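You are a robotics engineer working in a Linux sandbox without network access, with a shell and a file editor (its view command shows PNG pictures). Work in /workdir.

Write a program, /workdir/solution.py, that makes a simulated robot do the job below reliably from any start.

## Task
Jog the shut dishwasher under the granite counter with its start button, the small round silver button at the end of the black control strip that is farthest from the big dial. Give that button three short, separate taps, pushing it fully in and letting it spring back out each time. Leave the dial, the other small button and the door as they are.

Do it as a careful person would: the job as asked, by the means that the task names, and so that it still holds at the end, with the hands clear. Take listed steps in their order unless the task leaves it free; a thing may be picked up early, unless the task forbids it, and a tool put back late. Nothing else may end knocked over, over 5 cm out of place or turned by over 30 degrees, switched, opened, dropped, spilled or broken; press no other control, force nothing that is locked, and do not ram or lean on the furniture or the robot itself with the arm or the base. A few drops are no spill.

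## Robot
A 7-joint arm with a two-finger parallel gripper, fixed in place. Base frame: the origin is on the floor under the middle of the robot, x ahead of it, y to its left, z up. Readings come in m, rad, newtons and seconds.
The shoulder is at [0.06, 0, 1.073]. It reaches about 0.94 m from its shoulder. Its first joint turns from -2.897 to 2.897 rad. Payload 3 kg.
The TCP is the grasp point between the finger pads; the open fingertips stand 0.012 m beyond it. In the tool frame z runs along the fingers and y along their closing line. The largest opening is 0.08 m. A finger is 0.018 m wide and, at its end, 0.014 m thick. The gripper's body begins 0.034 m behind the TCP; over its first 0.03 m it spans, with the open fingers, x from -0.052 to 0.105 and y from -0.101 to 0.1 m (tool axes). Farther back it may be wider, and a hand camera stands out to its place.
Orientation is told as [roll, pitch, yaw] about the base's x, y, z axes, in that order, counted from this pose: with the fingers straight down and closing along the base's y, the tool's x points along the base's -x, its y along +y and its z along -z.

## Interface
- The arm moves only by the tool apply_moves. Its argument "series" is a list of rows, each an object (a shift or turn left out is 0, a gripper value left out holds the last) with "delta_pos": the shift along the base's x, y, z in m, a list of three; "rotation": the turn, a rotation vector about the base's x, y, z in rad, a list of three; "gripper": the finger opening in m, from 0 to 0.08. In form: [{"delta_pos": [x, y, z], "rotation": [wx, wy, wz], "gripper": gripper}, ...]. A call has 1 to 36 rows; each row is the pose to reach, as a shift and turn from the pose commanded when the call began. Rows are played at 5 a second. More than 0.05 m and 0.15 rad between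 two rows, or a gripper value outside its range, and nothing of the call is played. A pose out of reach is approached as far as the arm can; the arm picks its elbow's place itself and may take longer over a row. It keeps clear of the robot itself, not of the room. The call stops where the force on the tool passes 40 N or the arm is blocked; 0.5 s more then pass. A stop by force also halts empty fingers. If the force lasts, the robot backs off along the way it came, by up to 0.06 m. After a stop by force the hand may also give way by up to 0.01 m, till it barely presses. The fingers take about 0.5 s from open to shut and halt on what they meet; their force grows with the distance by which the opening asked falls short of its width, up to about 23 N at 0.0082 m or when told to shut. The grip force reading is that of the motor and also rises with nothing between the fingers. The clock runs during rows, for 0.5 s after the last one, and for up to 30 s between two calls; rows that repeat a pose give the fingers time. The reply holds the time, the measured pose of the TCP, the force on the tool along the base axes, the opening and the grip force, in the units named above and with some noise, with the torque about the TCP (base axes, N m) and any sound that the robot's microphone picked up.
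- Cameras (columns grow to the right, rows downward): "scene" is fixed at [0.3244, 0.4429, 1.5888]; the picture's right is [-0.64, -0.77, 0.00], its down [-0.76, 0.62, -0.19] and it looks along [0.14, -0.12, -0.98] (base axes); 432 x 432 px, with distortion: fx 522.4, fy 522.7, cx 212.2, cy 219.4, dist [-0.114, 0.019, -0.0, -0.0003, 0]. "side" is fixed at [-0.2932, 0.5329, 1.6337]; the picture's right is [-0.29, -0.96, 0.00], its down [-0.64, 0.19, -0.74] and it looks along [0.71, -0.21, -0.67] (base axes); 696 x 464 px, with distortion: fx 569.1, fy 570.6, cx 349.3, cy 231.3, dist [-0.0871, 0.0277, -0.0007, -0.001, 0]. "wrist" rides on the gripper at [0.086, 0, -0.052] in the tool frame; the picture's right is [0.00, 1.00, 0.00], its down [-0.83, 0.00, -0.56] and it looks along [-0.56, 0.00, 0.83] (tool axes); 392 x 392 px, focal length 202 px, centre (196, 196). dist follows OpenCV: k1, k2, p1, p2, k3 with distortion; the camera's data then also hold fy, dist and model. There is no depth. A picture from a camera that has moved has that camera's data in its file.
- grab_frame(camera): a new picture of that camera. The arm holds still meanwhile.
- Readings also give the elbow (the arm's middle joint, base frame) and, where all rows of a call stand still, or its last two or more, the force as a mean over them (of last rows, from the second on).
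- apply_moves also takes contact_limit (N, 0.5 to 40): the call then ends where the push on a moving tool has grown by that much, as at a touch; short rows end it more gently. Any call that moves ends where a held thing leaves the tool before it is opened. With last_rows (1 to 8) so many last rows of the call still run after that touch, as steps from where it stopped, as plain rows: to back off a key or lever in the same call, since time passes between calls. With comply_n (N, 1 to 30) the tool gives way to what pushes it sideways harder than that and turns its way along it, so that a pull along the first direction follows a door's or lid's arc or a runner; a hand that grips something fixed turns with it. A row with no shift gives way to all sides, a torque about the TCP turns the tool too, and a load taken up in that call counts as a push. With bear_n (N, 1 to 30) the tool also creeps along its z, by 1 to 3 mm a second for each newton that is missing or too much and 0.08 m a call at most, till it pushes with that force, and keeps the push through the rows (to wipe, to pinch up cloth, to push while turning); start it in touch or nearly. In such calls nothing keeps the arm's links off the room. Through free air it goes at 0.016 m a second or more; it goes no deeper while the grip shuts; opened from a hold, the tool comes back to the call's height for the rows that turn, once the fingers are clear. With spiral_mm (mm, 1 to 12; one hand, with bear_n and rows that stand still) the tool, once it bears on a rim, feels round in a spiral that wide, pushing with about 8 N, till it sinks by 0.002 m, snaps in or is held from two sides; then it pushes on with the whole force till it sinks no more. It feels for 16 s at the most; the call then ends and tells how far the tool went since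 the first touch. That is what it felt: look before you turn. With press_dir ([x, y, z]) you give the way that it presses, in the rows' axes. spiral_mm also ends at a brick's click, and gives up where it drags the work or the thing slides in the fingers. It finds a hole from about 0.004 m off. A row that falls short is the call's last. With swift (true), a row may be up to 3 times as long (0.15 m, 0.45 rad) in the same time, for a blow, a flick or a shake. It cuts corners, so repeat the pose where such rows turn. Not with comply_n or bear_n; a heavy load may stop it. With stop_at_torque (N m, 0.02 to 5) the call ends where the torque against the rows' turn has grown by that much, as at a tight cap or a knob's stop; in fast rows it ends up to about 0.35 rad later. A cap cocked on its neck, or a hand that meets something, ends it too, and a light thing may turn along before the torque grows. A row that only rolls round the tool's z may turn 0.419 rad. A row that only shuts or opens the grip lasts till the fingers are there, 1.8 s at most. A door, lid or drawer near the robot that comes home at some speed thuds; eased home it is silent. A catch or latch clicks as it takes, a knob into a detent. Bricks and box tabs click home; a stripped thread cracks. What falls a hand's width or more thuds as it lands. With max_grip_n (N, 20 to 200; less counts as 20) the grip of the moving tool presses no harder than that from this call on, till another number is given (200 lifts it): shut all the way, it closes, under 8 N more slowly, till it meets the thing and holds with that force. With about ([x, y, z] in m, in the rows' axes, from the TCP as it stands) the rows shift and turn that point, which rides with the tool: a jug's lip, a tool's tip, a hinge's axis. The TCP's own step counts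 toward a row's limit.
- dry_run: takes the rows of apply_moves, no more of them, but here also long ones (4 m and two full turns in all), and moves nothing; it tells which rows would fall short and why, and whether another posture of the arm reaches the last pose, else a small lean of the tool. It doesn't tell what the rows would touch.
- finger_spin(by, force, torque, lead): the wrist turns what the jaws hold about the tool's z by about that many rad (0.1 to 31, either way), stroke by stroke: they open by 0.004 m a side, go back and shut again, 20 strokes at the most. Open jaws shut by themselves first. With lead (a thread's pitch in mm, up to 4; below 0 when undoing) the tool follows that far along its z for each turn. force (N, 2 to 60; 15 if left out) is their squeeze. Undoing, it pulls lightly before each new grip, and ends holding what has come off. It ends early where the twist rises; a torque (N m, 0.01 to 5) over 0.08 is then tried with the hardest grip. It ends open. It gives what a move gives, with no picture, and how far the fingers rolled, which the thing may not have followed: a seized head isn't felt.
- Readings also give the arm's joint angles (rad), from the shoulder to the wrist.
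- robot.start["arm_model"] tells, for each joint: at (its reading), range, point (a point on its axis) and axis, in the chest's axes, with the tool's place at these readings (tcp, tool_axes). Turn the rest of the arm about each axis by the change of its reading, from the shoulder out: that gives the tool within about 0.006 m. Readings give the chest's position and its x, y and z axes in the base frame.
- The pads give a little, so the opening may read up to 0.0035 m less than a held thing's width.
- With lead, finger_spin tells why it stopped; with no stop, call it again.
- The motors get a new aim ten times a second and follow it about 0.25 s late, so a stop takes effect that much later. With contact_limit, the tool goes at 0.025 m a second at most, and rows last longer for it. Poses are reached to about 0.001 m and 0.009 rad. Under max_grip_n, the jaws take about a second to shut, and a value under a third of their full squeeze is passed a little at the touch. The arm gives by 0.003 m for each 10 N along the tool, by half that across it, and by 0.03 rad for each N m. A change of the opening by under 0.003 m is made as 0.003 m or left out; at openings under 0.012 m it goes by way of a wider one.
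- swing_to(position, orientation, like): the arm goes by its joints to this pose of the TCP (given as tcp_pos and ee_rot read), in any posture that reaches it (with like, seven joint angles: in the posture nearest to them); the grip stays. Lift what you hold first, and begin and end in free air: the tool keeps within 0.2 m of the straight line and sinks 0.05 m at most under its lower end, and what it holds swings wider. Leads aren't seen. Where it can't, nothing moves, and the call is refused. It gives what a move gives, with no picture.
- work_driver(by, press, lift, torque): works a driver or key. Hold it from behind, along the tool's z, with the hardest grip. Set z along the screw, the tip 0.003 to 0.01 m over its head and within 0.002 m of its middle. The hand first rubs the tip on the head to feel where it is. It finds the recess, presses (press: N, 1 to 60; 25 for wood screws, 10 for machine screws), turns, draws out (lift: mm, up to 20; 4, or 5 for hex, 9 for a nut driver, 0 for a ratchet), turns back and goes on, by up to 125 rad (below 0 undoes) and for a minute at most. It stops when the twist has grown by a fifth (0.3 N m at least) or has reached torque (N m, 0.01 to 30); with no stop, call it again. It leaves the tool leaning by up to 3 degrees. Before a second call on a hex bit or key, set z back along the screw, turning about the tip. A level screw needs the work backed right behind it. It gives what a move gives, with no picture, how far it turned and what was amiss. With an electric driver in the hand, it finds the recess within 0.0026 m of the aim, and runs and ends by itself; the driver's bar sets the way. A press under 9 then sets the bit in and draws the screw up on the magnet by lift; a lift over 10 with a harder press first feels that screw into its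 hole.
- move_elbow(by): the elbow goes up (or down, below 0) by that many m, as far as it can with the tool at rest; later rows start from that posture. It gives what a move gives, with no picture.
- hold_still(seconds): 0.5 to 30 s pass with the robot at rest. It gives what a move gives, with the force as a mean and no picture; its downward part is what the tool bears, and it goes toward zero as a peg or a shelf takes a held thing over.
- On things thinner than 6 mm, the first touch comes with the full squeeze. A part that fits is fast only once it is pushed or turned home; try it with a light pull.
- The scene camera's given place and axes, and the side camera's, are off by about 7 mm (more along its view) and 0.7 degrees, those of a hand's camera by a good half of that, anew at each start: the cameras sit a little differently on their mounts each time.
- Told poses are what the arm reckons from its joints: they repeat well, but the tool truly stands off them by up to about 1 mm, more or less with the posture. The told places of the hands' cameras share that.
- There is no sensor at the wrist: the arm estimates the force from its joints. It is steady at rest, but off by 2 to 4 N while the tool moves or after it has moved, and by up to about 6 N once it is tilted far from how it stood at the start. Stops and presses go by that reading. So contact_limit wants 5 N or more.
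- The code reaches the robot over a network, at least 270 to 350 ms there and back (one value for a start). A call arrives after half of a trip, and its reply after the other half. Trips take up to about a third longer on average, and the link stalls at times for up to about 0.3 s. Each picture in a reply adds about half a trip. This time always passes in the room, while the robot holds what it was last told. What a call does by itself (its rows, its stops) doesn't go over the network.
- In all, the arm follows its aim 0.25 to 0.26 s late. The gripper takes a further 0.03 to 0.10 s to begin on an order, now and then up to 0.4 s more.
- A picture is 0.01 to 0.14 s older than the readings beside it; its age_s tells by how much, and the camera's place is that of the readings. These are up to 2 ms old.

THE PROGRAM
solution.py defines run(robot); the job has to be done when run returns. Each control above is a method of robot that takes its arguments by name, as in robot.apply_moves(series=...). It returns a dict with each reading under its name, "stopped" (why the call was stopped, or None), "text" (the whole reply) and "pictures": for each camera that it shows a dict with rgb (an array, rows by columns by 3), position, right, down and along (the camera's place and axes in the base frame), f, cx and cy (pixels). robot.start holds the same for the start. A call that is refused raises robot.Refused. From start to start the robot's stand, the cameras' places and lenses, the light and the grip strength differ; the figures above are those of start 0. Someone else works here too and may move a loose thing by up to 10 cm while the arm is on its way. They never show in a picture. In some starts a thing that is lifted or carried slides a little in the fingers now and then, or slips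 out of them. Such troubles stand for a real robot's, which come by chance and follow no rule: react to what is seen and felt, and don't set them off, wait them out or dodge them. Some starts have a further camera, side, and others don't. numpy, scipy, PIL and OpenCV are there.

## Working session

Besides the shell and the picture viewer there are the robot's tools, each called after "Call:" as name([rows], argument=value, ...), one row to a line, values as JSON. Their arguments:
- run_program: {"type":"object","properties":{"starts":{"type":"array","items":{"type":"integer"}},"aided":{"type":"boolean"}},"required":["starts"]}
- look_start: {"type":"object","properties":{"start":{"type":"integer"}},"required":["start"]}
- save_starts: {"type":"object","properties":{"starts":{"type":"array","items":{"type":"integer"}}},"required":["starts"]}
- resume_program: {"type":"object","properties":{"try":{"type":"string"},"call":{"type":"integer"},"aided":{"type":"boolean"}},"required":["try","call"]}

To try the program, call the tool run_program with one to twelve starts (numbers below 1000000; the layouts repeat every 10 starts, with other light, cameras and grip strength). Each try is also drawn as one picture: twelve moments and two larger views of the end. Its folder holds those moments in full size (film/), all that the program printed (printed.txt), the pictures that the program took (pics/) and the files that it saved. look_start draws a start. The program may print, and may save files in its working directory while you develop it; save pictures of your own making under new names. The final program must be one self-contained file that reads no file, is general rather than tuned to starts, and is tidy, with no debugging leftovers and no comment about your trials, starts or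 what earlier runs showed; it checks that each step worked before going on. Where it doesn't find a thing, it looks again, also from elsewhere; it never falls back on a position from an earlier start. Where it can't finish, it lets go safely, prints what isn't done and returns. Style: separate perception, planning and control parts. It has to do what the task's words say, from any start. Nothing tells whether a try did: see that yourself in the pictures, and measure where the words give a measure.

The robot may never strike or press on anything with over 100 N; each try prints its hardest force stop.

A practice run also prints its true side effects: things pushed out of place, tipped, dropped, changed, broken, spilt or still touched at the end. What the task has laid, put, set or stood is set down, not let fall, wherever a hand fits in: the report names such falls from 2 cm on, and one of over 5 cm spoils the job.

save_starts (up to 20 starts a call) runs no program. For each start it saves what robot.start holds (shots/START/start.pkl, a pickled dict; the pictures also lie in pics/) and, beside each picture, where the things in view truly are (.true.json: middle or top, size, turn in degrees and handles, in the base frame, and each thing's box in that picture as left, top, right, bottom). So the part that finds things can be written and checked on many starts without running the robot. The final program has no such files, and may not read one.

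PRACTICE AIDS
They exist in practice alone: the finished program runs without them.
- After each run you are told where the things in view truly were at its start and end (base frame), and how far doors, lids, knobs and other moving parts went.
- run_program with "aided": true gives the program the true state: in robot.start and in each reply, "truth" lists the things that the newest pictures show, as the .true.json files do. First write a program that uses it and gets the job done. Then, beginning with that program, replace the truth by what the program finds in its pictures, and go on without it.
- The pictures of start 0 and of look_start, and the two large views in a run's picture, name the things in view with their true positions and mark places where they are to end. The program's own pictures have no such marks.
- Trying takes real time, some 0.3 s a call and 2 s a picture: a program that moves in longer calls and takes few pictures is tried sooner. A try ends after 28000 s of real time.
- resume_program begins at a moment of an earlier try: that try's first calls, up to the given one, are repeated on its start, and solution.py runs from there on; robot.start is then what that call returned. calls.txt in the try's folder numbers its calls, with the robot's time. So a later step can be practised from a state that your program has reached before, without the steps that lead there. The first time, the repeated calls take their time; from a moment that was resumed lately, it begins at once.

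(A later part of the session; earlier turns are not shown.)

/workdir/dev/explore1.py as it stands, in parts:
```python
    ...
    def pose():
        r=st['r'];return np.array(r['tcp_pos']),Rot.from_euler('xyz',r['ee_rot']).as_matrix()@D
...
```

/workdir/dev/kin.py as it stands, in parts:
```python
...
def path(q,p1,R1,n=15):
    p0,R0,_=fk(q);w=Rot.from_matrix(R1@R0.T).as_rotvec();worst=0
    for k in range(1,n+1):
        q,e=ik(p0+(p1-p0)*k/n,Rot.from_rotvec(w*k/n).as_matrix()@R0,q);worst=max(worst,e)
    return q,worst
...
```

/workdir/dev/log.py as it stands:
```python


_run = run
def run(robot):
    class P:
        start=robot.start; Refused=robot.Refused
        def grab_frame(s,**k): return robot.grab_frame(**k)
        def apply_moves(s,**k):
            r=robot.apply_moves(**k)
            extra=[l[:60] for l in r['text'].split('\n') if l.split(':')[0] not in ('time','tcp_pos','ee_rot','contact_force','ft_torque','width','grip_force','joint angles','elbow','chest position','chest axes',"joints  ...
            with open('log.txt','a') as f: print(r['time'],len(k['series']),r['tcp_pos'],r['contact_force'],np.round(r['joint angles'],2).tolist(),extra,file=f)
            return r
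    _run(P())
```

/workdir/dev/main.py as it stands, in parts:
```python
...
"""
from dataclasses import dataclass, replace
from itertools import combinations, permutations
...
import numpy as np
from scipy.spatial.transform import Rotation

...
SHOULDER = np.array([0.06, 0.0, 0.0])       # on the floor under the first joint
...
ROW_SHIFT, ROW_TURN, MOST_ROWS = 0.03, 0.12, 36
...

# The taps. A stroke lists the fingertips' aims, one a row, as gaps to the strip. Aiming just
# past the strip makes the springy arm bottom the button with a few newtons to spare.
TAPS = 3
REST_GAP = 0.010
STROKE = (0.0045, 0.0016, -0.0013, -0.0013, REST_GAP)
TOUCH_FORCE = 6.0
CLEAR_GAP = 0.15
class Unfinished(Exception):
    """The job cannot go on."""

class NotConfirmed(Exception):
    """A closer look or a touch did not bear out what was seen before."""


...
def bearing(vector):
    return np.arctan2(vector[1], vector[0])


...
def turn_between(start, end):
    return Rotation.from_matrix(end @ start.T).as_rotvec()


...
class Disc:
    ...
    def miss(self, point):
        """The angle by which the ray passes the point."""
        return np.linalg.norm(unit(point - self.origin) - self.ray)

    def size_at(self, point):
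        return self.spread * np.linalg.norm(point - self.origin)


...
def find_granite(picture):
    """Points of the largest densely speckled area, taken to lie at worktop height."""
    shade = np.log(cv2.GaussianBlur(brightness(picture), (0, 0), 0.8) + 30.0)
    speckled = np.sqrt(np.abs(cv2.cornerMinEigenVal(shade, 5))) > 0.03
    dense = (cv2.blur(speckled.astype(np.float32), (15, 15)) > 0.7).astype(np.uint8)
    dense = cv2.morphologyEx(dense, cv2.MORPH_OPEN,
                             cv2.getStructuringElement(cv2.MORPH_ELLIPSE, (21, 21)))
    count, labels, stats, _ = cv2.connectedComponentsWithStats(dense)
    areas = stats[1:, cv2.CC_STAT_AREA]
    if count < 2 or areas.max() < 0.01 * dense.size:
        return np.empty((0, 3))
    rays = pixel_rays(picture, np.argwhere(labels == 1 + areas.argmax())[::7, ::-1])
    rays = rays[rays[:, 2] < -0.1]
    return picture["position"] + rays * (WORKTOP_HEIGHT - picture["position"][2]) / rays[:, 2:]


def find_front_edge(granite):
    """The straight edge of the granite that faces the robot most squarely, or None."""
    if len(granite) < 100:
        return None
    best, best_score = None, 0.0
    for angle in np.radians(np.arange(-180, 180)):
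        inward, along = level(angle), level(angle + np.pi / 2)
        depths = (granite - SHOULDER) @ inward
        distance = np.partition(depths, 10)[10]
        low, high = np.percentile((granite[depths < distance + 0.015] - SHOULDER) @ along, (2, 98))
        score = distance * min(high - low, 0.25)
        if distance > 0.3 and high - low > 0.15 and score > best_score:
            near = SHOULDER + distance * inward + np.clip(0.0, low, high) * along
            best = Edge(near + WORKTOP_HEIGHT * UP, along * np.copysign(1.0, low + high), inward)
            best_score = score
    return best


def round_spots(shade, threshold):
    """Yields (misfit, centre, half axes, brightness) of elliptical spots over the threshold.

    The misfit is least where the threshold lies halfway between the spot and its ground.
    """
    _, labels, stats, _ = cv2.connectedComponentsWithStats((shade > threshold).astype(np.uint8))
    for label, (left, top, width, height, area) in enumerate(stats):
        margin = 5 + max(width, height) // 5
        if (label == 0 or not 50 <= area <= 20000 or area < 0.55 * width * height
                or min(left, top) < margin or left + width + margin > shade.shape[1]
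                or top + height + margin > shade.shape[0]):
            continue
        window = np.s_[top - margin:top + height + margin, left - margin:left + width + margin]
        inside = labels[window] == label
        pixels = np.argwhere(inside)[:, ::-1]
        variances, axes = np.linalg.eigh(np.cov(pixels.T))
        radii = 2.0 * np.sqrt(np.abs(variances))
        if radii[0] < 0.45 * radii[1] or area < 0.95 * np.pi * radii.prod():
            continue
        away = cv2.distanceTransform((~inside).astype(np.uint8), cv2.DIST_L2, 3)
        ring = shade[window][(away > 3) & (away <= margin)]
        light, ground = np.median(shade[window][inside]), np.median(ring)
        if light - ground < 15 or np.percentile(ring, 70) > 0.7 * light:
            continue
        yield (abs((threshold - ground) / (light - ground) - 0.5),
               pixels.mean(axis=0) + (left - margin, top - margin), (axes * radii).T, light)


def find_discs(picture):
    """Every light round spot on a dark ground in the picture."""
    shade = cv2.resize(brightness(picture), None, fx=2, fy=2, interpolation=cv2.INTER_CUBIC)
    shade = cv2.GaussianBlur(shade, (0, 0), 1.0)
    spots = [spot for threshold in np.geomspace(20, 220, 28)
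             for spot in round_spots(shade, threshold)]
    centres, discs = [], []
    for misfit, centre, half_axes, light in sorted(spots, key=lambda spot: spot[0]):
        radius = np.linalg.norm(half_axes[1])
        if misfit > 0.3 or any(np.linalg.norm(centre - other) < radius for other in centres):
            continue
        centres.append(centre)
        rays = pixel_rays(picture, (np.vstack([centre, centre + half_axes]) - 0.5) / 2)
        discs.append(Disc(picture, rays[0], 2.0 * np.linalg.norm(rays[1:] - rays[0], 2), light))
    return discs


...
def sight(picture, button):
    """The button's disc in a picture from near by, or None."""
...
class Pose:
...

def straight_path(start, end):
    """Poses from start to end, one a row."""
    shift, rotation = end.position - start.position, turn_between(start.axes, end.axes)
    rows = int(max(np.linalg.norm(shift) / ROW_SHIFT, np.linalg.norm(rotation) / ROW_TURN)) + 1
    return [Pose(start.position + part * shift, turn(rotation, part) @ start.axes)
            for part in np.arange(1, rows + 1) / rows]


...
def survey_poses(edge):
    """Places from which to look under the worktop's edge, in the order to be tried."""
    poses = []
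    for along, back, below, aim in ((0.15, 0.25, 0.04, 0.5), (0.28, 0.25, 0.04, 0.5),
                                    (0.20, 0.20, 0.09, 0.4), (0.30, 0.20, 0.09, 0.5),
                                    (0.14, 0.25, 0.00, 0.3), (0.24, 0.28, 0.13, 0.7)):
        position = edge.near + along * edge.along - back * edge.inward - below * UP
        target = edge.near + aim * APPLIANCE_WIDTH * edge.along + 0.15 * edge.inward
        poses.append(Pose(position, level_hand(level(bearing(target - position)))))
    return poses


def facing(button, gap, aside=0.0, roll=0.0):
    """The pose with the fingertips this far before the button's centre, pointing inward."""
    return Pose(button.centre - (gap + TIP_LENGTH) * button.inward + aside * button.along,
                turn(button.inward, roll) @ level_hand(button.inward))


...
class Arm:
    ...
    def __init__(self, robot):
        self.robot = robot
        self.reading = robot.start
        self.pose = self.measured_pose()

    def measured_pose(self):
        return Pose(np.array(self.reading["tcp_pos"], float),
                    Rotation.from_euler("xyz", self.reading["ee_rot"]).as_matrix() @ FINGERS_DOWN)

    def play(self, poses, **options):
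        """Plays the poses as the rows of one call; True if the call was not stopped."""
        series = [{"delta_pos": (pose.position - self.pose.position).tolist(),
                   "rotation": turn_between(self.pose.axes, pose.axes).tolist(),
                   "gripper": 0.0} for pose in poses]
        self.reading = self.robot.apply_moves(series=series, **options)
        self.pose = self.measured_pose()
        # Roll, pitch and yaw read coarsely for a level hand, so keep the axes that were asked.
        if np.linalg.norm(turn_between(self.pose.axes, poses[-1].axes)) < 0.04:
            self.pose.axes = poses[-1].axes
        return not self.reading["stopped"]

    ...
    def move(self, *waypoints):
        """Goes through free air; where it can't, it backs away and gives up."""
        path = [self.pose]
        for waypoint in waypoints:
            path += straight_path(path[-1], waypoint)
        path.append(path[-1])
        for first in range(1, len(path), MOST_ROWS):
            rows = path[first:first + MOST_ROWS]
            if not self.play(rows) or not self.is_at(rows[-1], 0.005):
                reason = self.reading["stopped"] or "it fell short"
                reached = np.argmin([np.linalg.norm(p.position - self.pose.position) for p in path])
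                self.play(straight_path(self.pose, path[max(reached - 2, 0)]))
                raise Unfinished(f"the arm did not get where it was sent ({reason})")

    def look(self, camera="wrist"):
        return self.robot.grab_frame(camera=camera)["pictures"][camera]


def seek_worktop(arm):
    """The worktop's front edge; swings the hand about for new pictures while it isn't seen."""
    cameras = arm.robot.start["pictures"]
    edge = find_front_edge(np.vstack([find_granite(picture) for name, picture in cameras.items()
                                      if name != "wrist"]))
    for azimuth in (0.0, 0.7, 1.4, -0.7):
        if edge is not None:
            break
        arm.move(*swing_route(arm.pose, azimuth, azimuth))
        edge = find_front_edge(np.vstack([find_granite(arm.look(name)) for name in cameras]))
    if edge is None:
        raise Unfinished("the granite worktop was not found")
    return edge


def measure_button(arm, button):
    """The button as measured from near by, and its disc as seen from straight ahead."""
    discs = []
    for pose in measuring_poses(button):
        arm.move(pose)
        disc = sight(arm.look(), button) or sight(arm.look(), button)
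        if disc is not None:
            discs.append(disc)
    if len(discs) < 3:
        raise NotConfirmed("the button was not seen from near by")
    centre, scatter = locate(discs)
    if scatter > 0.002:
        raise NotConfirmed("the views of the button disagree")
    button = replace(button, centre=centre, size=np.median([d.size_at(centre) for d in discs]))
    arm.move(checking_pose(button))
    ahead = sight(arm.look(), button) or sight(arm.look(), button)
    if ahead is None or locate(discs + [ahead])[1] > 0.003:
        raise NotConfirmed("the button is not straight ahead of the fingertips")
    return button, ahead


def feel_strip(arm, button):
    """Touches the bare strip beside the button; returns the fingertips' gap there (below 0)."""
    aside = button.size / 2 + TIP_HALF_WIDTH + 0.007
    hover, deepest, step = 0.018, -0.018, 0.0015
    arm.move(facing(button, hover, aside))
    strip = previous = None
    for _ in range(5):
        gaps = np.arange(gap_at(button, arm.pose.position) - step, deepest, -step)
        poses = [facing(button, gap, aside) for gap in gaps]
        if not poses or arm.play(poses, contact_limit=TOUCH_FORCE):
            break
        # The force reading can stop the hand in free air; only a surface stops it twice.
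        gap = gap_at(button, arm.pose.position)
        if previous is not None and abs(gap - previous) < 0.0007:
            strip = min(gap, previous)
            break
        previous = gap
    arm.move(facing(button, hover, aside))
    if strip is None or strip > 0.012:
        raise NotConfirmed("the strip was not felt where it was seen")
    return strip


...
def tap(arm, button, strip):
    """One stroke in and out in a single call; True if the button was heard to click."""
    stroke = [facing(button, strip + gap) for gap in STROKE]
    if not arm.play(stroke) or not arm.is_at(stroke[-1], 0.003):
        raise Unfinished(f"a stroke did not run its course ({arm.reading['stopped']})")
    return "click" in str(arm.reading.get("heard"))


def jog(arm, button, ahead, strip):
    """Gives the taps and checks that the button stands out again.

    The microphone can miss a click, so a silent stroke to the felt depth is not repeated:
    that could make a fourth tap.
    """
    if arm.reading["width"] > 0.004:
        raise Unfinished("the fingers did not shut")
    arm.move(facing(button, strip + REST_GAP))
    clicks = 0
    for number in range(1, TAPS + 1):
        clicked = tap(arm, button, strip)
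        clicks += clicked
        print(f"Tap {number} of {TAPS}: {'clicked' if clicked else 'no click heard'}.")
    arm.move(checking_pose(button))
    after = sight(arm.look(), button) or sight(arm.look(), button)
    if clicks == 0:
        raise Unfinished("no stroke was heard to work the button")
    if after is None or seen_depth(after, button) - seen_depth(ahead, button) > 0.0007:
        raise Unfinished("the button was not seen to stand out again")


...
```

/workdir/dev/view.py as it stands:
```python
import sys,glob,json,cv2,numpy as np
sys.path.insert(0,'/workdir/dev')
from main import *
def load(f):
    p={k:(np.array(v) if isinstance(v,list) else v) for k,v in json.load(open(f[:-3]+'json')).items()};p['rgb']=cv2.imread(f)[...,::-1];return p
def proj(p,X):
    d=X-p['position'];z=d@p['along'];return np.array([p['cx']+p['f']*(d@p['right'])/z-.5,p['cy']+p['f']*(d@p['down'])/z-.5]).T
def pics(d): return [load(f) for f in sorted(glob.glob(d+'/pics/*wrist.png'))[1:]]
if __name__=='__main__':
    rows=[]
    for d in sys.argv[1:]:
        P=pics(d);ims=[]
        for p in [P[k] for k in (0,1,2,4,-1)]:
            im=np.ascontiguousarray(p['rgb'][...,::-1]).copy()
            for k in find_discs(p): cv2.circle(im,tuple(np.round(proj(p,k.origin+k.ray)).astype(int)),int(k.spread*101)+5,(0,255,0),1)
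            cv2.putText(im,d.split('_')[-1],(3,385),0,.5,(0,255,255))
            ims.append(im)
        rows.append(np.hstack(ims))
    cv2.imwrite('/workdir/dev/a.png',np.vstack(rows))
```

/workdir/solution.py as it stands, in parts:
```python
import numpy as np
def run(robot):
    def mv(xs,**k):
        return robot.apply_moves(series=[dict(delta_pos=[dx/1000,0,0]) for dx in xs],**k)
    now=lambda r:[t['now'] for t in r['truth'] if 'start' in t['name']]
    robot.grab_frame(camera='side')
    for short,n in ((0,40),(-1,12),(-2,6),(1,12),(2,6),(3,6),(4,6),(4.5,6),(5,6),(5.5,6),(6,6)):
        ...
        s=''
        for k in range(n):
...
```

```bash
cd /workdir; python3 - <<'E'
s=open('dev/main.py').read()
def rep(a,b):
    global s
    assert s.count(a)==1,(a,s.count(a));s=s.replace(a,b)
rep('''# The taps. A stroke lists the fingertips' aims, one a row, as gaps to the strip. Aiming just
# past the strip makes the springy arm bottom the button with a few newtons to spare.
TAPS = 3
REST_GAP = 0.010
STROKE = (0.0045, 0.0016, -0.0013, -0.0013, REST_GAP)
''','''# The taps. A stroke lists the fingertips' aims, one a row, as gaps to the strip: gently in and
# briskly out. Aiming just past the strip makes the springy arm bottom the button with some 10 N.
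TAPS = 3
REST_GAP = 0.009
STROKE = (0.0046, 0.0012, -0.0032, REST_GAP)
''')
rep("if light - ground < 15 or","if light - ground < 8 or")
rep("np.geomspace(20, 220, 28)","np.geomspace(10, 220, 34)")
rep('''        self.pose = self.measured_pose()
        # Roll, pitch and yaw read coarsely for a level hand, so keep the axes that were asked.
        if np.linalg.norm(turn_between(self.pose.axes, poses[-1].axes)) < 0.04:
            self.pose.axes = poses[-1].axes
        return not self.reading["stopped"]

    def is_at(self, pose, within):
        return (np.linalg.norm(self.pose.position - pose.position) < within
                and np.allclose(self.pose.axes, pose.axes, atol=1e-3))
''','''        measured, asked = self.measured_pose(), poses[-1]
        aligned = np.linalg.norm(turn_between(measured.axes, asked.axes)) < 0.05
        arrived = (aligned and not self.reading["stopped"]
                   and np.linalg.norm(measured.position - asked.position) < 0.004)
        # Rows count from the commanded pose. The measured one scatters about it, and roll, pitch
        # and yaw read coarsely for a level hand, so what was asked is trusted where it came true.
        trust = 0.6 if arrived else 0.0
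        self.pose = Pose(trust * asked.position + (1.0 - trust) * measured.position,
                         asked.axes if aligned else measured.axes)
        return arrived
''')
rep('True if the call was not stopped."""','True if the hand got to the last one."""')
rep('''            if not self.play(rows) or not self.is_at(rows[-1], 0.005):
                reason = self.reading["stopped"] or "it fell short"
                reached = np.argmin([np.linalg.norm(p.position - self.pose.position) for p in path])
                self.play(straight_path(self.pose, path[max(reached - 2, 0)]))
                raise Unfinished(f"the arm did not get where it was sent ({reason})")
''','''            arrived = self.play(rows)
            if not arrived and not self.reading["stopped"] and rows_apart(self.pose, rows[-1]) < 2:
                arrived = self.play(straight_path(self.pose, rows[-1]))
            if not arrived:
                reason = self.reading["stopped"] or "it fell short"
                reached = np.argmin([rows_apart(self.pose, pose) for pose in path])
                self.play(straight_path(self.pose, path[max(reached - 2, 0)]))
                raise Unfinished(f"the arm did not get where it was sent ({reason})")
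''')
rep('''def straight_path(start, end):
    """Poses from start to end, one a row."""
    shift, rotation = end.position - start.position, turn_between(start.axes, end.axes)
    rows = int(max(np.linalg.norm(shift) / ROW_SHIFT, np.linalg.norm(rotation) / ROW_TURN)) + 1
''','''def rows_apart(start, end):
    return max(np.linalg.norm(end.position - start.position) / ROW_SHIFT,
               np.linalg.norm(turn_between(start.axes, end.axes)) / ROW_TURN)


def straight_path(start, end):
    """Poses from start to end, one a row."""
    shift, rotation = end.position - start.position, turn_between(start.axes, end.axes)
    rows = int(rows_apart(start, end)) + 1
''')
rep('''    stroke = [facing(button, strip + gap) for gap in STROKE]
    if not arm.play(stroke) or not arm.is_at(stroke[-1], 0.003):
''','''    if not arm.play([facing(button, strip + gap) for gap in STROKE]):
''')
rep('''def measure_button(arm, button):''','''def look_at_button(arm, button):
    """The button's disc in a new wrist picture, with a second try; None if it isn't seen."""
    return sight(arm.look(), button) or sight(arm.look(), button)


def measure_button(arm, button):''')
rep("disc = sight(arm.look(), button) or sight(arm.look(), button)","disc = look_at_button(arm, button)")
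rep("ahead = sight(arm.look(), button) or sight(arm.look(), button)","ahead = look_at_button(arm, button)")
rep("after = sight(arm.look(), button) or sight(arm.look(), button)","after = look_at_button(arm, button)")
open('dev/main.py','w').write(s)
E
cat > dev/inject.py <<'E'


_n={'edge':0,'btn':0,'feel':0}
_fe,_fs,_feel=find_front_edge,find_start_button,feel_strip
def find_front_edge(g):
    _n['edge']+=1;e=_fe(g);print('edge',e and (e.near.round(3),round(np.degrees(bearing(e.inward)))))
    return e if _n['edge']>=5 else None
def find_start_button(v):
    _n['btn']+=1;b=_fs(v[-2:]);print('btn',b and (b.centre.round(3),round(np.degrees(bearing(b.inward)),1)))
    return _fs(v) if _n['btn'] in (2,6) else None
def feel_strip(arm,b):
    _n['feel']+=1
    if _n['feel']==1: raise NotConfirmed('injected')
    return _feel(arm,b)
E
python3 dev/t3.py 'runs/010_*'; cat dev/main.py dev/inject.py dev/log.py > solution.py
```

```text
(1, 0, 0, 0) 6 max [survey err, yaw, lost, lateral, depth, scat, scat2, spring(0.1mm), size%] [5.3 0.8 0.  1.7 3.7 0.5 0.7 3.8 6. ] []
(0.5, 0, 2, 0) 6 max [survey err, yaw, lost, lateral, depth, scat, scat2, spring(0.1mm), size%] [5.3 0.9 0.  1.7 3.7 0.5 0.7 3.6 6.2] []
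(0.3, 0, 1, 0) 6 max [survey err, yaw, lost, lateral, depth, scat, scat2, spring(0.1mm), size%] [5.3 1.  0.  1.6 3.7 0.5 0.7 3.6 5.8] []
(1, 1.0, 0, 0) 6 max [survey err, yaw, lost, lateral, depth, scat, scat2, spring(0.1mm), size%] [5.5 0.8 0.  1.7 3.7 0.5 0.7 4.2 7. ] []
(1, 1.5, 0, 0) 6 max [survey err, yaw, lost, lateral, depth, scat, scat2, spring(0.1mm), size%] [ 5.5  0.8  0.   1.7  3.6  0.5  0.7  4.  12. ] []
(1, 0, 6, 0) 6 max [survey err, yaw, lost, lateral, depth, scat, scat2, spring(0.1mm), size%] [5.3 0.7 0.  1.7 3.8 0.5 0.7 4.  7. ] []
(2, 0, 0, 0) 6 max [survey err, yaw, lost, lateral, depth, scat, scat2, spring(0.1mm), size%] [5.4 0.9 0.  1.7 3.7 0.6 0.7 3.5 5.9] []
(0.8, 0, 0, 40) 6 max [survey err, yaw, lost, lateral, depth, scat, scat2, spring(0.1mm), size%] [5.3 0.8 0.  1.7 3.7 0.5 0.7 3.3 6.4] []
(0.6, 1, 4, 0) 6 max [survey err, yaw, lost, lateral, depth, scat, scat2, spring(0.1mm), size%] [5.4 0.8 0.  1.6 3.5 0.5 0.7 3.7 8.7] []
```

Call:
run_program(starts=[20,10039,18,25], aided=true)

```text
start 20: the program ran to its end; ended at 101 s after 61 calls; force stops 0; side effects: none; picture: runs/013_start20/film.png
truly, at the start (base frame, m): dishwasher start button middle [0.587, 0.453, 0.791], slid to -0.0 (shut 0.0, open 0.002)
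truly, at the end (base frame, m): dishwasher start button middle [0.587, 0.453, 0.791], slid to -0.0 (shut 0.0, open 0.002); dishwasher program dial middle [0.578, 0.733, 0.797], turned to 0.0 degrees (shut 0.0, open 240.0); dishwasher power button middle [0.587, 0.793, 0.791], slid to -0.0 (shut 0.0, open 0.002); cereal bowl middle [0.75, 0.56, 0.954], turned 180.0 degrees; dishwasher door middle [0.625, 0.693, 0.477], turned to -0.0 degrees (shut 0.0, open 88.0)
truly, parts that move: dishwasher start button slides from 0 (shut) to 2 (open) mm: -0 at the start, -0 to -0 on the way, -0 at the end; dishwasher program dial turns from 0 (shut) to 240 (open) degrees: 0 at the start, 0 to 0 on the way, 0 at the end; dishwasher power button slides from 0 (shut) to 2 (open) mm: -0 at the start, -0 to -0 on the way, -0 at the end; dishwasher door turns from 0 (shut) to 88 (open) degrees: -0 at the start, -0 to -0 on the way, -0 at the end
edge (array([0.571, 0.337, 0.9  ]), 7)
edge (array([0.568, 0.344, 0.9  ]), 6)
edge (array([0.567, 0.347, 0.9  ]), 6)
edge (array([0.568, 0.344, 0.9  ]), 6)
edge (array([0.568, 0.345, 0.9  ]), 6)
btn None
btn (array([0.587, 0.454, 0.793]), np.float64(0.5))
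Looking again: injected.
btn (array([0.588, 0.454, 0.792]), np.float64(0.2))
btn (array([0.588, 0.454, 0.792]), np.float64(0.3))
btn (array([0.587, 0.454, 0.792]), np.float64(0.4))
btn (array([0.588, 0.454, 0.792]), np.float64(0.0))
Start button at [0.5869, 0.4521, 0.7911].
Tap 1 of 3: clicked.
Tap 2 of 3: clicked.
Tap 3 of 3: clicked.
Done: three taps, the button is out again and the hand is clear.

start 10039: the program ran to its end; ended at 103 s after 61 calls; force stops 0; side effects: none; picture: runs/013_start10039/film.png
truly, at the start (base frame, m): dishwasher start button middle [0.687, 0.353, 0.791], slid to -0.0 (shut 0.0, open 0.002)
truly, at the end (base frame, m): dishwasher start button middle [0.687, 0.353, 0.791], slid to -0.0 (shut 0.0, open 0.002); dishwasher program dial middle [0.678, 0.633, 0.797], turned to 0.0 degrees (shut 0.0, open 240.0); cereal bowl middle [0.85, 0.46, 0.954], turned -180.0 degrees; dishwasher power button middle [0.687, 0.693, 0.791], slid to -0.0 (shut 0.0, open 0.002); dishwasher door middle [0.724, 0.593, 0.477], turned to -0.0 degrees (shut 0.0, open 88.0)
truly, parts that move: dishwasher start button slides from 0 (shut) to 2 (open) mm: -0 at the start, -0 to -0 on the way, -0 at the end; dishwasher program dial turns from 0 (shut) to 240 (open) degrees: 0 at the start, 0 to 0 on the way, 0 at the end; dishwasher power button slides from 0 (shut) to 2 (open) mm: -0 at the start, -0 to -0 on the way, -0 at the end; dishwasher door turns from 0 (shut) to 88 (open) degrees: -0 at the start, -0 to -0 on the way, -0 at the end
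edge (array([0.666, 0.242, 0.9  ]), 6)
edge (array([0.651, 0.237, 0.9  ]), 3)
edge (array([0.631, 0.252, 0.9  ]), 1)
edge (array([0.111, 0.322, 0.9  ]), 81)
edge (array([0.667, 0.245, 0.9  ]), 6)
btn None
btn (array([0.687, 0.355, 0.796]), np.float64(0.5))
Looking again: injected.
btn (array([0.69 , 0.354, 0.795]), np.float64(0.5))
btn (array([0.689, 0.354, 0.795]), np.float64(0.2))
btn (array([0.688, 0.355, 0.795]), np.float64(0.1))
btn (array([0.688, 0.355, 0.796]), np.float64(0.4))
Start button at [0.6879, 0.353, 0.7913].
Tap 1 of 3: clicked.
Tap 2 of 3: clicked.
Tap 3 of 3: clicked.
Done: three taps, the button is out again and the hand is clear.

start 18: the program ran to its end; ended at 100 s after 61 calls; force stops 0; side effects: none; picture: runs/013_start18/film.png
truly, at the start (base frame, m): dishwasher start button middle [0.587, 0.353, 0.791], slid to -0.0 (shut 0.0, open 0.002)
truly, at the end (base frame, m): dishwasher start button middle [0.587, 0.353, 0.791], slid to -0.0 (shut 0.0, open 0.002); dishwasher program dial middle [0.578, 0.633, 0.797], turned to 0.0 degrees (shut 0.0, open 240.0); cereal bowl middle [0.75, 0.46, 0.954], turned 180.0 degrees; dishwasher door middle [0.625, 0.593, 0.477], turned to -0.0 degrees (shut 0.0, open 88.0)
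truly, parts that move: dishwasher start button slides from 0 (shut) to 2 (open) mm: -0 at the start, -0 to -0 on the way, -0 at the end; dishwasher program dial turns from 0 (shut) to 240 (open) degrees: 0 at the start, 0 to 0 on the way, 0 at the end; dishwasher power button slides from 0 (shut) to 2 (open) mm: -0 at the start, -0 to -0 on the way, -0 at the end; dishwasher door turns from 0 (shut) to 88 (open) degrees: -0 at the start, -0 to -0 on the way, -0 at the end
edge (array([0.57 , 0.245, 0.9  ]), 5)
edge (array([0.569, 0.244, 0.9  ]), 5)
edge (array([0.559, 0.258, 0.9  ]), 3)
edge (array([0.57 , 0.244, 0.9  ]), 5)
edge (array([0.569, 0.245, 0.9  ]), 5)
btn None
btn (array([0.587, 0.35 , 0.792]), np.float64(0.8))
Looking again: injected.
btn (array([0.587, 0.349, 0.792]), np.float64(1.2))
btn (array([0.584, 0.35 , 0.793]), np.float64(0.6))
btn (array([0.582, 0.351, 0.794]), np.float64(0.6))
btn None
Start button at [0.5805, 0.3521, 0.7907].
Tap 1 of 3: clicked.
Tap 2 of 3: clicked.
Tap 3 of 3: clicked.
Done: three taps, the button is out again and the hand is clear.

start 25: the program ran to its end; ended at 104 s after 61 calls; force stops 0; side effects: none; picture: runs/013_start25/film.png
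truly, at the start (base frame, m): dishwasher start button middle [0.637, 0.403, 0.791], slid to -0.0 (shut 0.0, open 0.002)
truly, at the end (base frame, m): dishwasher start button middle [0.637, 0.403, 0.791], slid to -0.0 (shut 0.0, open 0.002); dishwasher program dial middle [0.628, 0.683, 0.797], turned to 0.0 degrees (shut 0.0, open 240.0); cereal bowl middle [0.8, 0.51, 0.954], turned 180.0 degrees; dishwasher door middle [0.675, 0.643, 0.477], turned to -0.0 degrees (shut 0.0, open 88.0)
truly, parts that move: dishwasher start button slides from 0 (shut) to 2 (open) mm: -0 at the start, -0 to -0 on the way, -0 at the end; dishwasher program dial turns from 0 (shut) to 240 (open) degrees: 0 at the start, 0 to 0 on the way, 0 at the end; dishwasher power button slides from 0 (shut) to 2 (open) mm: -0 at the start, -0 to -0 on the way, -0 at the end; dishwasher door turns from 0 (shut) to 88 (open) degrees: -0 at the start, -0 to -0 on the way, -0 at the end
edge (array([0.597, 0.31 , 0.9  ]), 3)
edge (array([0.598, 0.307, 0.9  ]), 3)
edge (array([0.592, 0.308, 0.9  ]), 2)
edge (array([0.594, 0.313, 0.9  ]), 2)
edge (array([0.598, 0.307, 0.9  ]), 3)
btn None
btn (array([0.637, 0.402, 0.787]), np.float64(0.1))
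Looking again: injected.
btn (array([0.639, 0.401, 0.786]), np.float64(0.6))
btn (array([0.636, 0.402, 0.787]), np.float64(0.3))
btn (array([0.636, 0.402, 0.787]), np.float64(0.1))
btn None
Start button at [0.636, 0.4031, 0.7913].
Tap 1 of 3: clicked.
Tap 2 of 3: clicked.
Tap 3 of 3: clicked.
Done: three taps, the button is out again and the hand is clear.
```

```bash
cd /workdir; cat > dev/t4.py <<'E'
import sys,glob;sys.path.insert(0,'/workdir/dev')
from view import *
fs=sorted(glob.glob('runs/013_start10039/pics/*.png'))[:15]
for f in fs:
    g=find_granite(load(f));print(f,len(g),g.min(0).round(2) if len(g) else '',g.max(0).round(2) if len(g) else '')
ims=[cv2.resize(cv2.imread(f),(520,520)) for f in fs[9:12]]
r=[]
for d,k in (('18',12),('18',14),('25',14)):
    p=pics('runs/013_start'+d)[k];im=np.ascontiguousarray(p['rgb'][...,::-1]).copy()
    for q in find_discs(p): cv2.circle(im,tuple(np.round(proj(p,q.origin+q.ray)).astype(int)),int(q.spread*101)+5,(0,255,0),1)
    r.append(cv2.resize(im,(520,520)))
cv2.imwrite('dev/a.png',np.vstack([np.hstack(ims),np.hstack(r)]))
for d,b in (('18',[.587,.353,.791]),('25',[.637,.403,.791]),('20',[.587,.453,.791]),('10039',[.687,.353,.791])):
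    P=pics('runs/013_start'+d)
    for k in (4,5,11,12,13,14):
        D=find_discs(P[k]);o=[]
        for off in ([0,0,0],[-.009,.28,.006],[0,.34,0]):
            X=np.add(b,off);m=min(D,key=lambda q:q.miss(X));o.append('%.3f %.4f %3.0f'%(m.miss(X),m.size_at(X),m.light))
        print(d,k,o)
E
python3 dev/t4.py
```

```text
runs/013_start10039/pics/000_scene.png 4238 [0.64 0.25 0.9 ] [1.06 0.67 0.9 ]
runs/013_start10039/pics/000_side.png 4119 [0.65 0.22 0.9 ] [0.85 0.66 0.9 ]
runs/013_start10039/pics/000_wrist.png 0  
runs/013_start10039/pics/003_scene.png 4238 [0.64 0.25 0.9 ] [1.06 0.67 0.9 ]
runs/013_start10039/pics/004_wrist.png 623 [0.64 0.23 0.9 ] [0.97 0.42 0.9 ]
runs/013_start10039/pics/005_side.png 4106 [0.65 0.22 0.9 ] [0.85 0.66 0.9 ]
runs/013_start10039/pics/007_scene.png 4283 [0.64 0.25 0.9 ] [1.06 0.67 0.9 ]
runs/013_start10039/pics/008_wrist.png 896 [0.62 0.24 0.9 ] [1.   0.42 0.9 ]
runs/013_start10039/pics/009_side.png 4112 [0.65 0.22 0.9 ] [0.85 0.66 0.9 ]
runs/013_start10039/pics/011_scene.png 4244 [0.64 0.25 0.9 ] [1.06 0.67 0.9 ]
runs/013_start10039/pics/012_wrist.png 271 [-0.01  0.34  0.9 ] [0.01 0.39 0.9 ]
runs/013_start10039/pics/013_side.png 4114 [0.65 0.22 0.9 ] [0.85 0.66 0.9 ]
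runs/013_start10039/pics/016_scene.png 4240 [0.64 0.25 0.9 ] [1.06 0.67 0.9 ]
runs/013_start10039/pics/017_wrist.png 0  
runs/013_start10039/pics/018_side.png 4114 [0.65 0.22 0.9 ] [0.85 0.66 0.9 ]
18 4 ['0.009 0.0172  95', '0.013 0.0464 100', '0.008 0.0174  95']
18 5 ['0.008 0.0175  99', '0.008 0.0467 102', '0.007 0.0183 101']
18 11 ['0.011 0.0179 110', '0.021 0.0448 111', '0.011 0.0172 107']
18 12 ['0.012 0.0177 108', '0.011 0.0468 108', '0.009 0.0171 107']
18 13 ['0.006 0.0178  98', '0.014 0.0447 105', '0.010 0.0175 101']
18 14 ['0.353 0.0060  75', '0.011 0.0462 108', '0.005 0.0173 103']
25 4 ['0.009 0.0175  87', '0.003 0.0449  98', '0.004 0.0182  88']
25 5 ['0.008 0.0181  89', '0.006 0.0470  95', '0.006 0.0179  90']
25 11 ['0.011 0.0176  98', '0.006 0.0452 104', '0.006 0.0175  99']
25 12 ['0.011 0.0171 100', '0.008 0.0462 107', '0.008 0.0175 106']
25 13 ['0.008 0.0178  90', '0.004 0.0442 107', '0.003 0.0183 100']
25 14 ['0.190 0.0082 121', '0.005 0.0473 105', '0.006 0.0179 100']
20 4 ['0.005 0.0167  88', '0.011 0.0447  97', '0.006 0.0167  97']
20 5 ['0.005 0.0164  81', '0.009 0.0458  87', '0.006 0.0163  88']
20 11 ['0.005 0.0168  92', '0.012 0.0437  96', '0.005 0.0165  97']
20 12 ['0.005 0.0166  85', '0.010 0.0459  94', '0.006 0.0163  95']
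20 13 ['0.005 0.0169  94', '0.009 0.0435  99', '0.006 0.0174 101']
20 14 ['0.004 0.0167  94', '0.013 0.0437 101', '0.005 0.0164  97']
10039 4 ['0.012 0.0183  80', '0.017 0.0461  86', '0.011 0.0189  75']
10039 5 ['0.012 0.0191  76', '0.015 0.0466  85', '0.010 0.0176  77']
10039 11 ['0.015 0.0187  77', '0.020 0.0457  82', '0.011 0.0182  73']
10039 12 ['0.013 0.0179  79', '0.020 0.0462  87', '0.012 0.0181  81']
10039 13 ['0.013 0.0189  81', '0.016 0.0453  89', '0.009 0.0195  78']
10039 14 ['0.013 0.0181  81', '0.019 0.0466  85', '0.012 0.0189  76']
```

View /workdir/dev/a.png

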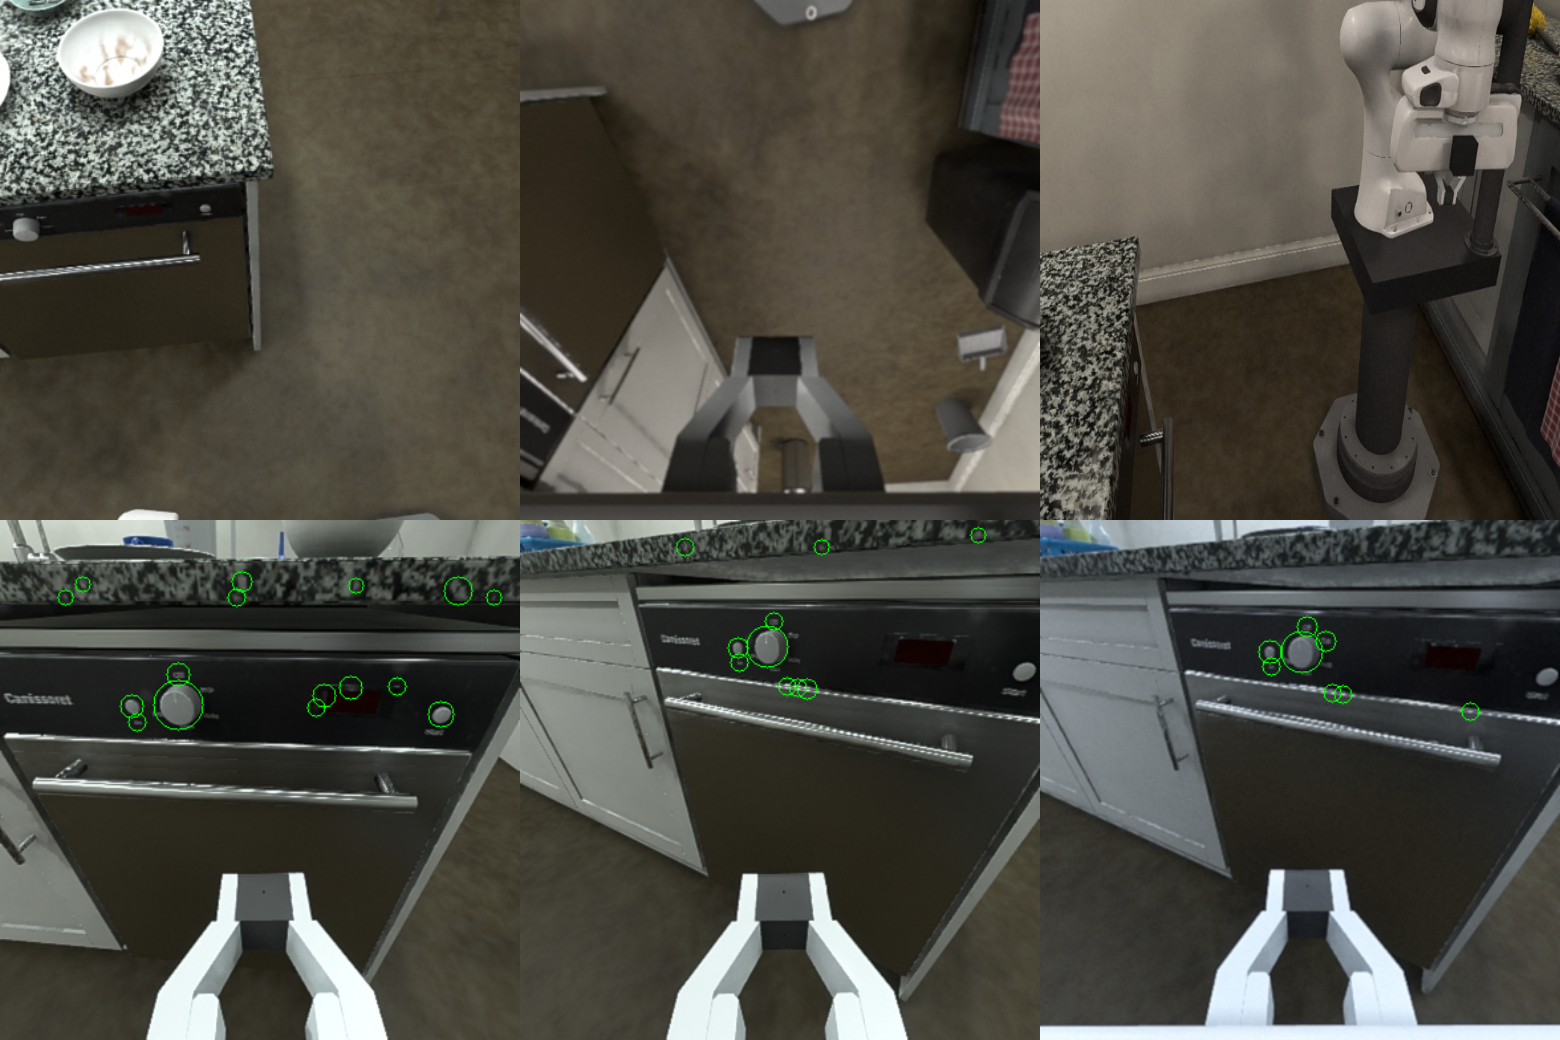

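```bash
cd /workdir; python3 - <<'E'
s=open('dev/main.py').read()
def rep(a,b):
    global s
    assert s.count(a)==1,(a,s.count(a));s=s.replace(a,b)
rep("from scipy.spatial.transform","from scipy.spatial import KDTree\nfrom scipy.spatial.transform")
rep('''    """Points of the largest densely speckled area, taken to lie at worktop height."""
''','''    """Points of the largest grey, densely speckled area, taken to lie at worktop height."""
''')
rep('''    dense = (cv2.blur(speckled.astype(np.float32), (15, 15)) > 0.7).astype(np.uint8)
    dense = cv2.morphologyEx(dense, cv2.MORPH_OPEN,
                             cv2.getStructuringElement(cv2.MORPH_ELLIPSE, (21, 21)))
    count, labels, stats, _ = cv2.connectedComponentsWithStats(dense)
    areas = stats[1:, cv2.CC_STAT_AREA]
    if count < 2 or areas.max() < 0.01 * dense.size:
''','''    dense = cv2.blur(speckled.astype(np.float32), (15, 15)) > 0.7
    colour = cv2.blur(np.asarray(picture["rgb"], np.float32), (15, 15))
    grey = colour.min(axis=2) > 0.68 * colour.max(axis=2)
    stone = cv2.morphologyEx((dense & grey).astype(np.uint8), cv2.MORPH_OPEN,
                             cv2.getStructuringElement(cv2.MORPH_ELLIPSE, (21, 21)))
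    count, labels, stats, _ = cv2.connectedComponentsWithStats(stone)
    areas = stats[1:, cv2.CC_STAT_AREA]
    if count < 2 or areas.max() < 0.01 * stone.size:
''')
rep('''def find_front_edge(granite):
    """The straight edge of the granite that faces the robot most squarely, or None."""
    if len(granite) < 100:
        return None
''','''def find_front_edge(pictures):
    """The straight edge of the granite that faces the robot most squarely, or None.

    The first picture that shows granite leads; the others count where they show the same slab.
    """
    patches = [patch for patch in map(find_granite, pictures) if len(patch) > 100]
    if not patches:
        return None
    slab = KDTree(patches[0])
    granite = np.vstack([patch for patch in patches if slab.query(patch)[0].min() < 0.03])
''')
rep('''    cameras = arm.robot.start["pictures"]
    edge = find_front_edge(np.vstack([find_granite(picture) for name, picture in cameras.items()
                                      if name != "wrist"]))
''','''    pictures = arm.robot.start["pictures"]
    fixed = [name for name in ("scene", "side") if name in pictures]
    edge = find_front_edge([pictures[name] for name in fixed])
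''')
rep('''find_front_edge(np.vstack([find_granite(arm.look(name)) for name in cameras]))''','''find_front_edge([arm.look(name) for name in fixed + ["wrist"]])''')
rep('''                                    (0.20, 0.20, 0.09, 0.4), (0.30, 0.20, 0.09, 0.5),
                                    (0.14, 0.25, 0.00, 0.3), (0.24, 0.28, 0.13, 0.7)):''',
'''                                    (0.20, 0.22, 0.09, 0.3), (0.08, 0.22, 0.03, 0.2),
                                    (0.30, 0.20, 0.09, 0.5), (0.24, 0.28, 0.13, 0.6)):''')
rep('''class NotConfirmed(Exception):''','''class OutOfReach(Unfinished):
    """The arm fell short of a pose without meeting anything."""


class NotConfirmed(Exception):''')
rep('''                raise Unfinished(f"the arm did not get where it was sent ({reason})")
''','''                trouble = Unfinished if "force" in reason or "block" in reason else OutOfReach
                raise trouble(f"the arm did not get where it was sent ({reason})")
''')
rep('''        arm.move(pose)
        views.append(''','''        with suppress(OutOfReach):
            arm.move(pose)
        views.append(''')
rep("from dataclasses","from contextlib import suppress\nfrom dataclasses")
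rep("hover, deepest, step = 0.018, -0.018, 0.0015","hover, deepest, step = 0.020, -0.022, 0.0015")
rep("returns the fingertips' gap there (below 0).","returns the fingertips' gap there.")
open('dev/main.py','w').write(s)
E
cat > dev/t2.py <<'E'
import sys,pickle,os,json,time;sys.path.insert(0,'/workdir/dev')
from view import *
np.set_printoptions(precision=3,suppress=True)
p=load('runs/013_start10039/pics/012_wrist.png');print('towel',len(find_granite(p)),p['rgb'][40:90,370:390].mean((0,1)))
R={1:[],2:[]};B=set();noside=[];T=[];G=[]
for i in sorted(map(int,os.listdir('shots'))):
    s=pickle.load(open(f'shots/{i}/start.pkl','rb'))
    t=json.load(open(f'shots/{i}/pics/000_scene.true.json'))['things'][0];b=np.array(t['centre']);B.add((*t['centre'],*t['axis']))
    if 'side' not in s['pictures']: noside.append(i)
    T.append([i,np.degrees(bearing(s['tcp_pos']-SHOULDER)),np.linalg.norm((s['tcp_pos']-SHOULDER)[:2]),s['tcp_pos'][2],*s['joint angles'],*s['ee_rot']])
    for c in ('scene','side'):
        if c in s['pictures']:
            q=s['pictures'][c];uv=np.round(proj(q,b+[.05,0,.129])).astype(int);m=q['rgb'][max(uv[1]-10,0):uv[1]+10,max(uv[0]-10,0):uv[0]+10].mean((0,1));G.append(m.min()/m.max())
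    for cams in (['scene'],['scene','side']):
        e=find_front_edge([s['pictures'][c] for c in cams if c in s['pictures']])
        if e is None: print(i,cams,None);continue
        v=np.r_[(e.near-b)[:2],np.degrees(bearing(e.inward)),np.degrees(bearing(e.along))];R[len(cams)].append(v)
        if abs(v[1]+.1)>.045 or abs(v[2])>10 or abs(v[0]+.03)>.03: print(i,cams,v)
for k in R: print(k,len(R[k]),np.min(R[k],0),np.max(R[k],0))
T=np.array(T);print(B,'no side:',noside,'granite greyness',np.sort(G)[:6]);print(T.min(0),T.max(0),T[T.argmin(0),0],T[T.argmax(0),0],sep='\n')
E
```

```text
(no output)
```

Call:
save_starts(starts=[100,101,102,103,104,105,106,107,108,109,110,111,112,113,114,115,116,117,118,119])

```text
shots/100: start.pkl, pics/000_scene.true.json, pics/000_wrist.true.json, pics/000_side.true.json
shots/101: start.pkl, pics/000_scene.true.json, pics/000_wrist.true.json, pics/000_side.true.json
shots/102: start.pkl, pics/000_scene.true.json, pics/000_wrist.true.json, pics/000_side.true.json
shots/103: start.pkl, pics/000_scene.true.json, pics/000_wrist.true.json, pics/000_side.true.json
shots/104: start.pkl, pics/000_scene.true.json, pics/000_wrist.true.json, pics/000_side.true.json
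shots/105: start.pkl, pics/000_scene.true.json, pics/000_wrist.true.json, pics/000_side.true.json
shots/106: start.pkl, pics/000_scene.true.json, pics/000_wrist.true.json, pics/000_side.true.json
shots/107: start.pkl, pics/000_scene.true.json, pics/000_wrist.true.json, pics/000_side.true.json
shots/108: start.pkl, pics/000_scene.true.json, pics/000_wrist.true.json, pics/000_side.true.json
shots/109: start.pkl, pics/000_scene.true.json, pics/000_wrist.true.json, pics/000_side.true.json
shots/110: start.pkl, pics/000_scene.true.json, pics/000_wrist.true.json, pics/000_side.true.json
shots/111: start.pkl, pics/000_scene.true.json, pics/000_wrist.true.json, pics/000_side.true.json
shots/112: start.pkl, pics/000_scene.true.json, pics/000_wrist.true.json, pics/000_side.true.json
shots/113: start.pkl, pics/000_scene.true.json, pics/000_wrist.true.json, pics/000_side.true.json
shots/114: start.pkl, pics/000_scene.true.json, pics/000_wrist.true.json, pics/000_side.true.json
shots/115: start.pkl, pics/000_scene.true.json, pics/000_wrist.true.json, pics/000_side.true.json
shots/116: start.pkl, pics/000_scene.true.json, pics/000_wrist.true.json, pics/000_side.true.json
shots/117: start.pkl, pics/000_scene.true.json, pics/000_wrist.true.json, pics/000_side.true.json
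shots/118: start.pkl, pics/000_scene.true.json, pics/000_wrist.true.json, pics/000_side.true.json
shots/119: start.pkl, pics/000_scene.true.json, pics/000_wrist.true.json, pics/000_side.true.json
```

Call:
save_starts(starts=[50120,50121,50122,50123,50124,50125,50126,50127,50128,50129,250130,250131,250132,250133,250134,250135,250136,250137,250138,250139])

```text
shots/50120: start.pkl, pics/000_scene.true.json, pics/000_wrist.true.json, pics/000_side.true.json
shots/50121: start.pkl, pics/000_scene.true.json, pics/000_wrist.true.json, pics/000_side.true.json
shots/50122: start.pkl, pics/000_scene.true.json, pics/000_wrist.true.json, pics/000_side.true.json
shots/50123: start.pkl, pics/000_scene.true.json, pics/000_wrist.true.json, pics/000_side.true.json
shots/50124: start.pkl, pics/000_scene.true.json, pics/000_wrist.true.json, pics/000_side.true.json
shots/50125: start.pkl, pics/000_scene.true.json, pics/000_wrist.true.json, pics/000_side.true.json
shots/50126: start.pkl, pics/000_scene.true.json, pics/000_wrist.true.json, pics/000_side.true.json
shots/50127: start.pkl, pics/000_scene.true.json, pics/000_wrist.true.json, pics/000_side.true.json
shots/50128: start.pkl, pics/000_scene.true.json, pics/000_wrist.true.json, pics/000_side.true.json
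shots/50129: start.pkl, pics/000_scene.true.json, pics/000_wrist.true.json, pics/000_side.true.json
shots/250130: start.pkl, pics/000_scene.true.json, pics/000_wrist.true.json, pics/000_side.true.json
shots/250131: start.pkl, pics/000_scene.true.json, pics/000_wrist.true.json, pics/000_side.true.json
shots/250132: start.pkl, pics/000_scene.true.json, pics/000_wrist.true.json, pics/000_side.true.json
shots/250133: start.pkl, pics/000_scene.true.json, pics/000_wrist.true.json, pics/000_side.true.json
shots/250134: start.pkl, pics/000_scene.true.json, pics/000_wrist.true.json, pics/000_side.true.json
shots/250135: start.pkl, pics/000_scene.true.json, pics/000_wrist.true.json, pics/000_side.true.json
shots/250136: start.pkl, pics/000_scene.true.json, pics/000_wrist.true.json, pics/000_side.true.json
shots/250137: start.pkl, pics/000_scene.true.json, pics/000_wrist.true.json, pics/000_side.true.json
shots/250138: start.pkl, pics/000_scene.true.json, pics/000_wrist.true.json, pics/000_side.true.json
shots/250139: start.pkl, pics/000_scene.true.json, pics/000_wrist.true.json, pics/000_side.true.json
```

Call:
save_starts(starts=[600140,600141,600142,600143,600144,600145,600146,600147,600148,600149,990150,990151,990152,990153,990154,990155,990156,990157,990158,990159])

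```text
shots/600140: start.pkl, pics/000_scene.true.json, pics/000_wrist.true.json, pics/000_side.true.json
shots/600141: start.pkl, pics/000_scene.true.json, pics/000_wrist.true.json, pics/000_side.true.json
shots/600142: start.pkl, pics/000_scene.true.json, pics/000_wrist.true.json, pics/000_side.true.json
shots/600143: start.pkl, pics/000_scene.true.json, pics/000_wrist.true.json, pics/000_side.true.json
shots/600144: start.pkl, pics/000_scene.true.json, pics/000_wrist.true.json, pics/000_side.true.json
shots/600145: start.pkl, pics/000_scene.true.json, pics/000_wrist.true.json, pics/000_side.true.json
shots/600146: start.pkl, pics/000_scene.true.json, pics/000_wrist.true.json, pics/000_side.true.json
shots/600147: start.pkl, pics/000_scene.true.json, pics/000_wrist.true.json, pics/000_side.true.json
shots/600148: start.pkl, pics/000_scene.true.json, pics/000_wrist.true.json, pics/000_side.true.json
shots/600149: start.pkl, pics/000_scene.true.json, pics/000_wrist.true.json, pics/000_side.true.json
shots/990150: start.pkl, pics/000_scene.true.json, pics/000_wrist.true.json, pics/000_side.true.json
shots/990151: start.pkl, pics/000_scene.true.json, pics/000_wrist.true.json, pics/000_side.true.json
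shots/990152: start.pkl, pics/000_scene.true.json, pics/000_wrist.true.json, pics/000_side.true.json
shots/990153: start.pkl, pics/000_scene.true.json, pics/000_wrist.true.json, pics/000_side.true.json
shots/990154: start.pkl, pics/000_scene.true.json, pics/000_wrist.true.json, pics/000_side.true.json
shots/990155: start.pkl, pics/000_scene.true.json, pics/000_wrist.true.json, pics/000_side.true.json
shots/990156: start.pkl, pics/000_scene.true.json, pics/000_wrist.true.json, pics/000_side.true.json
shots/990157: start.pkl, pics/000_scene.true.json, pics/000_wrist.true.json, pics/000_side.true.json
shots/990158: start.pkl, pics/000_scene.true.json, pics/000_wrist.true.json, pics/000_side.true.json
shots/990159: start.pkl, pics/000_scene.true.json, pics/000_wrist.true.json, pics/000_side.true.json
```

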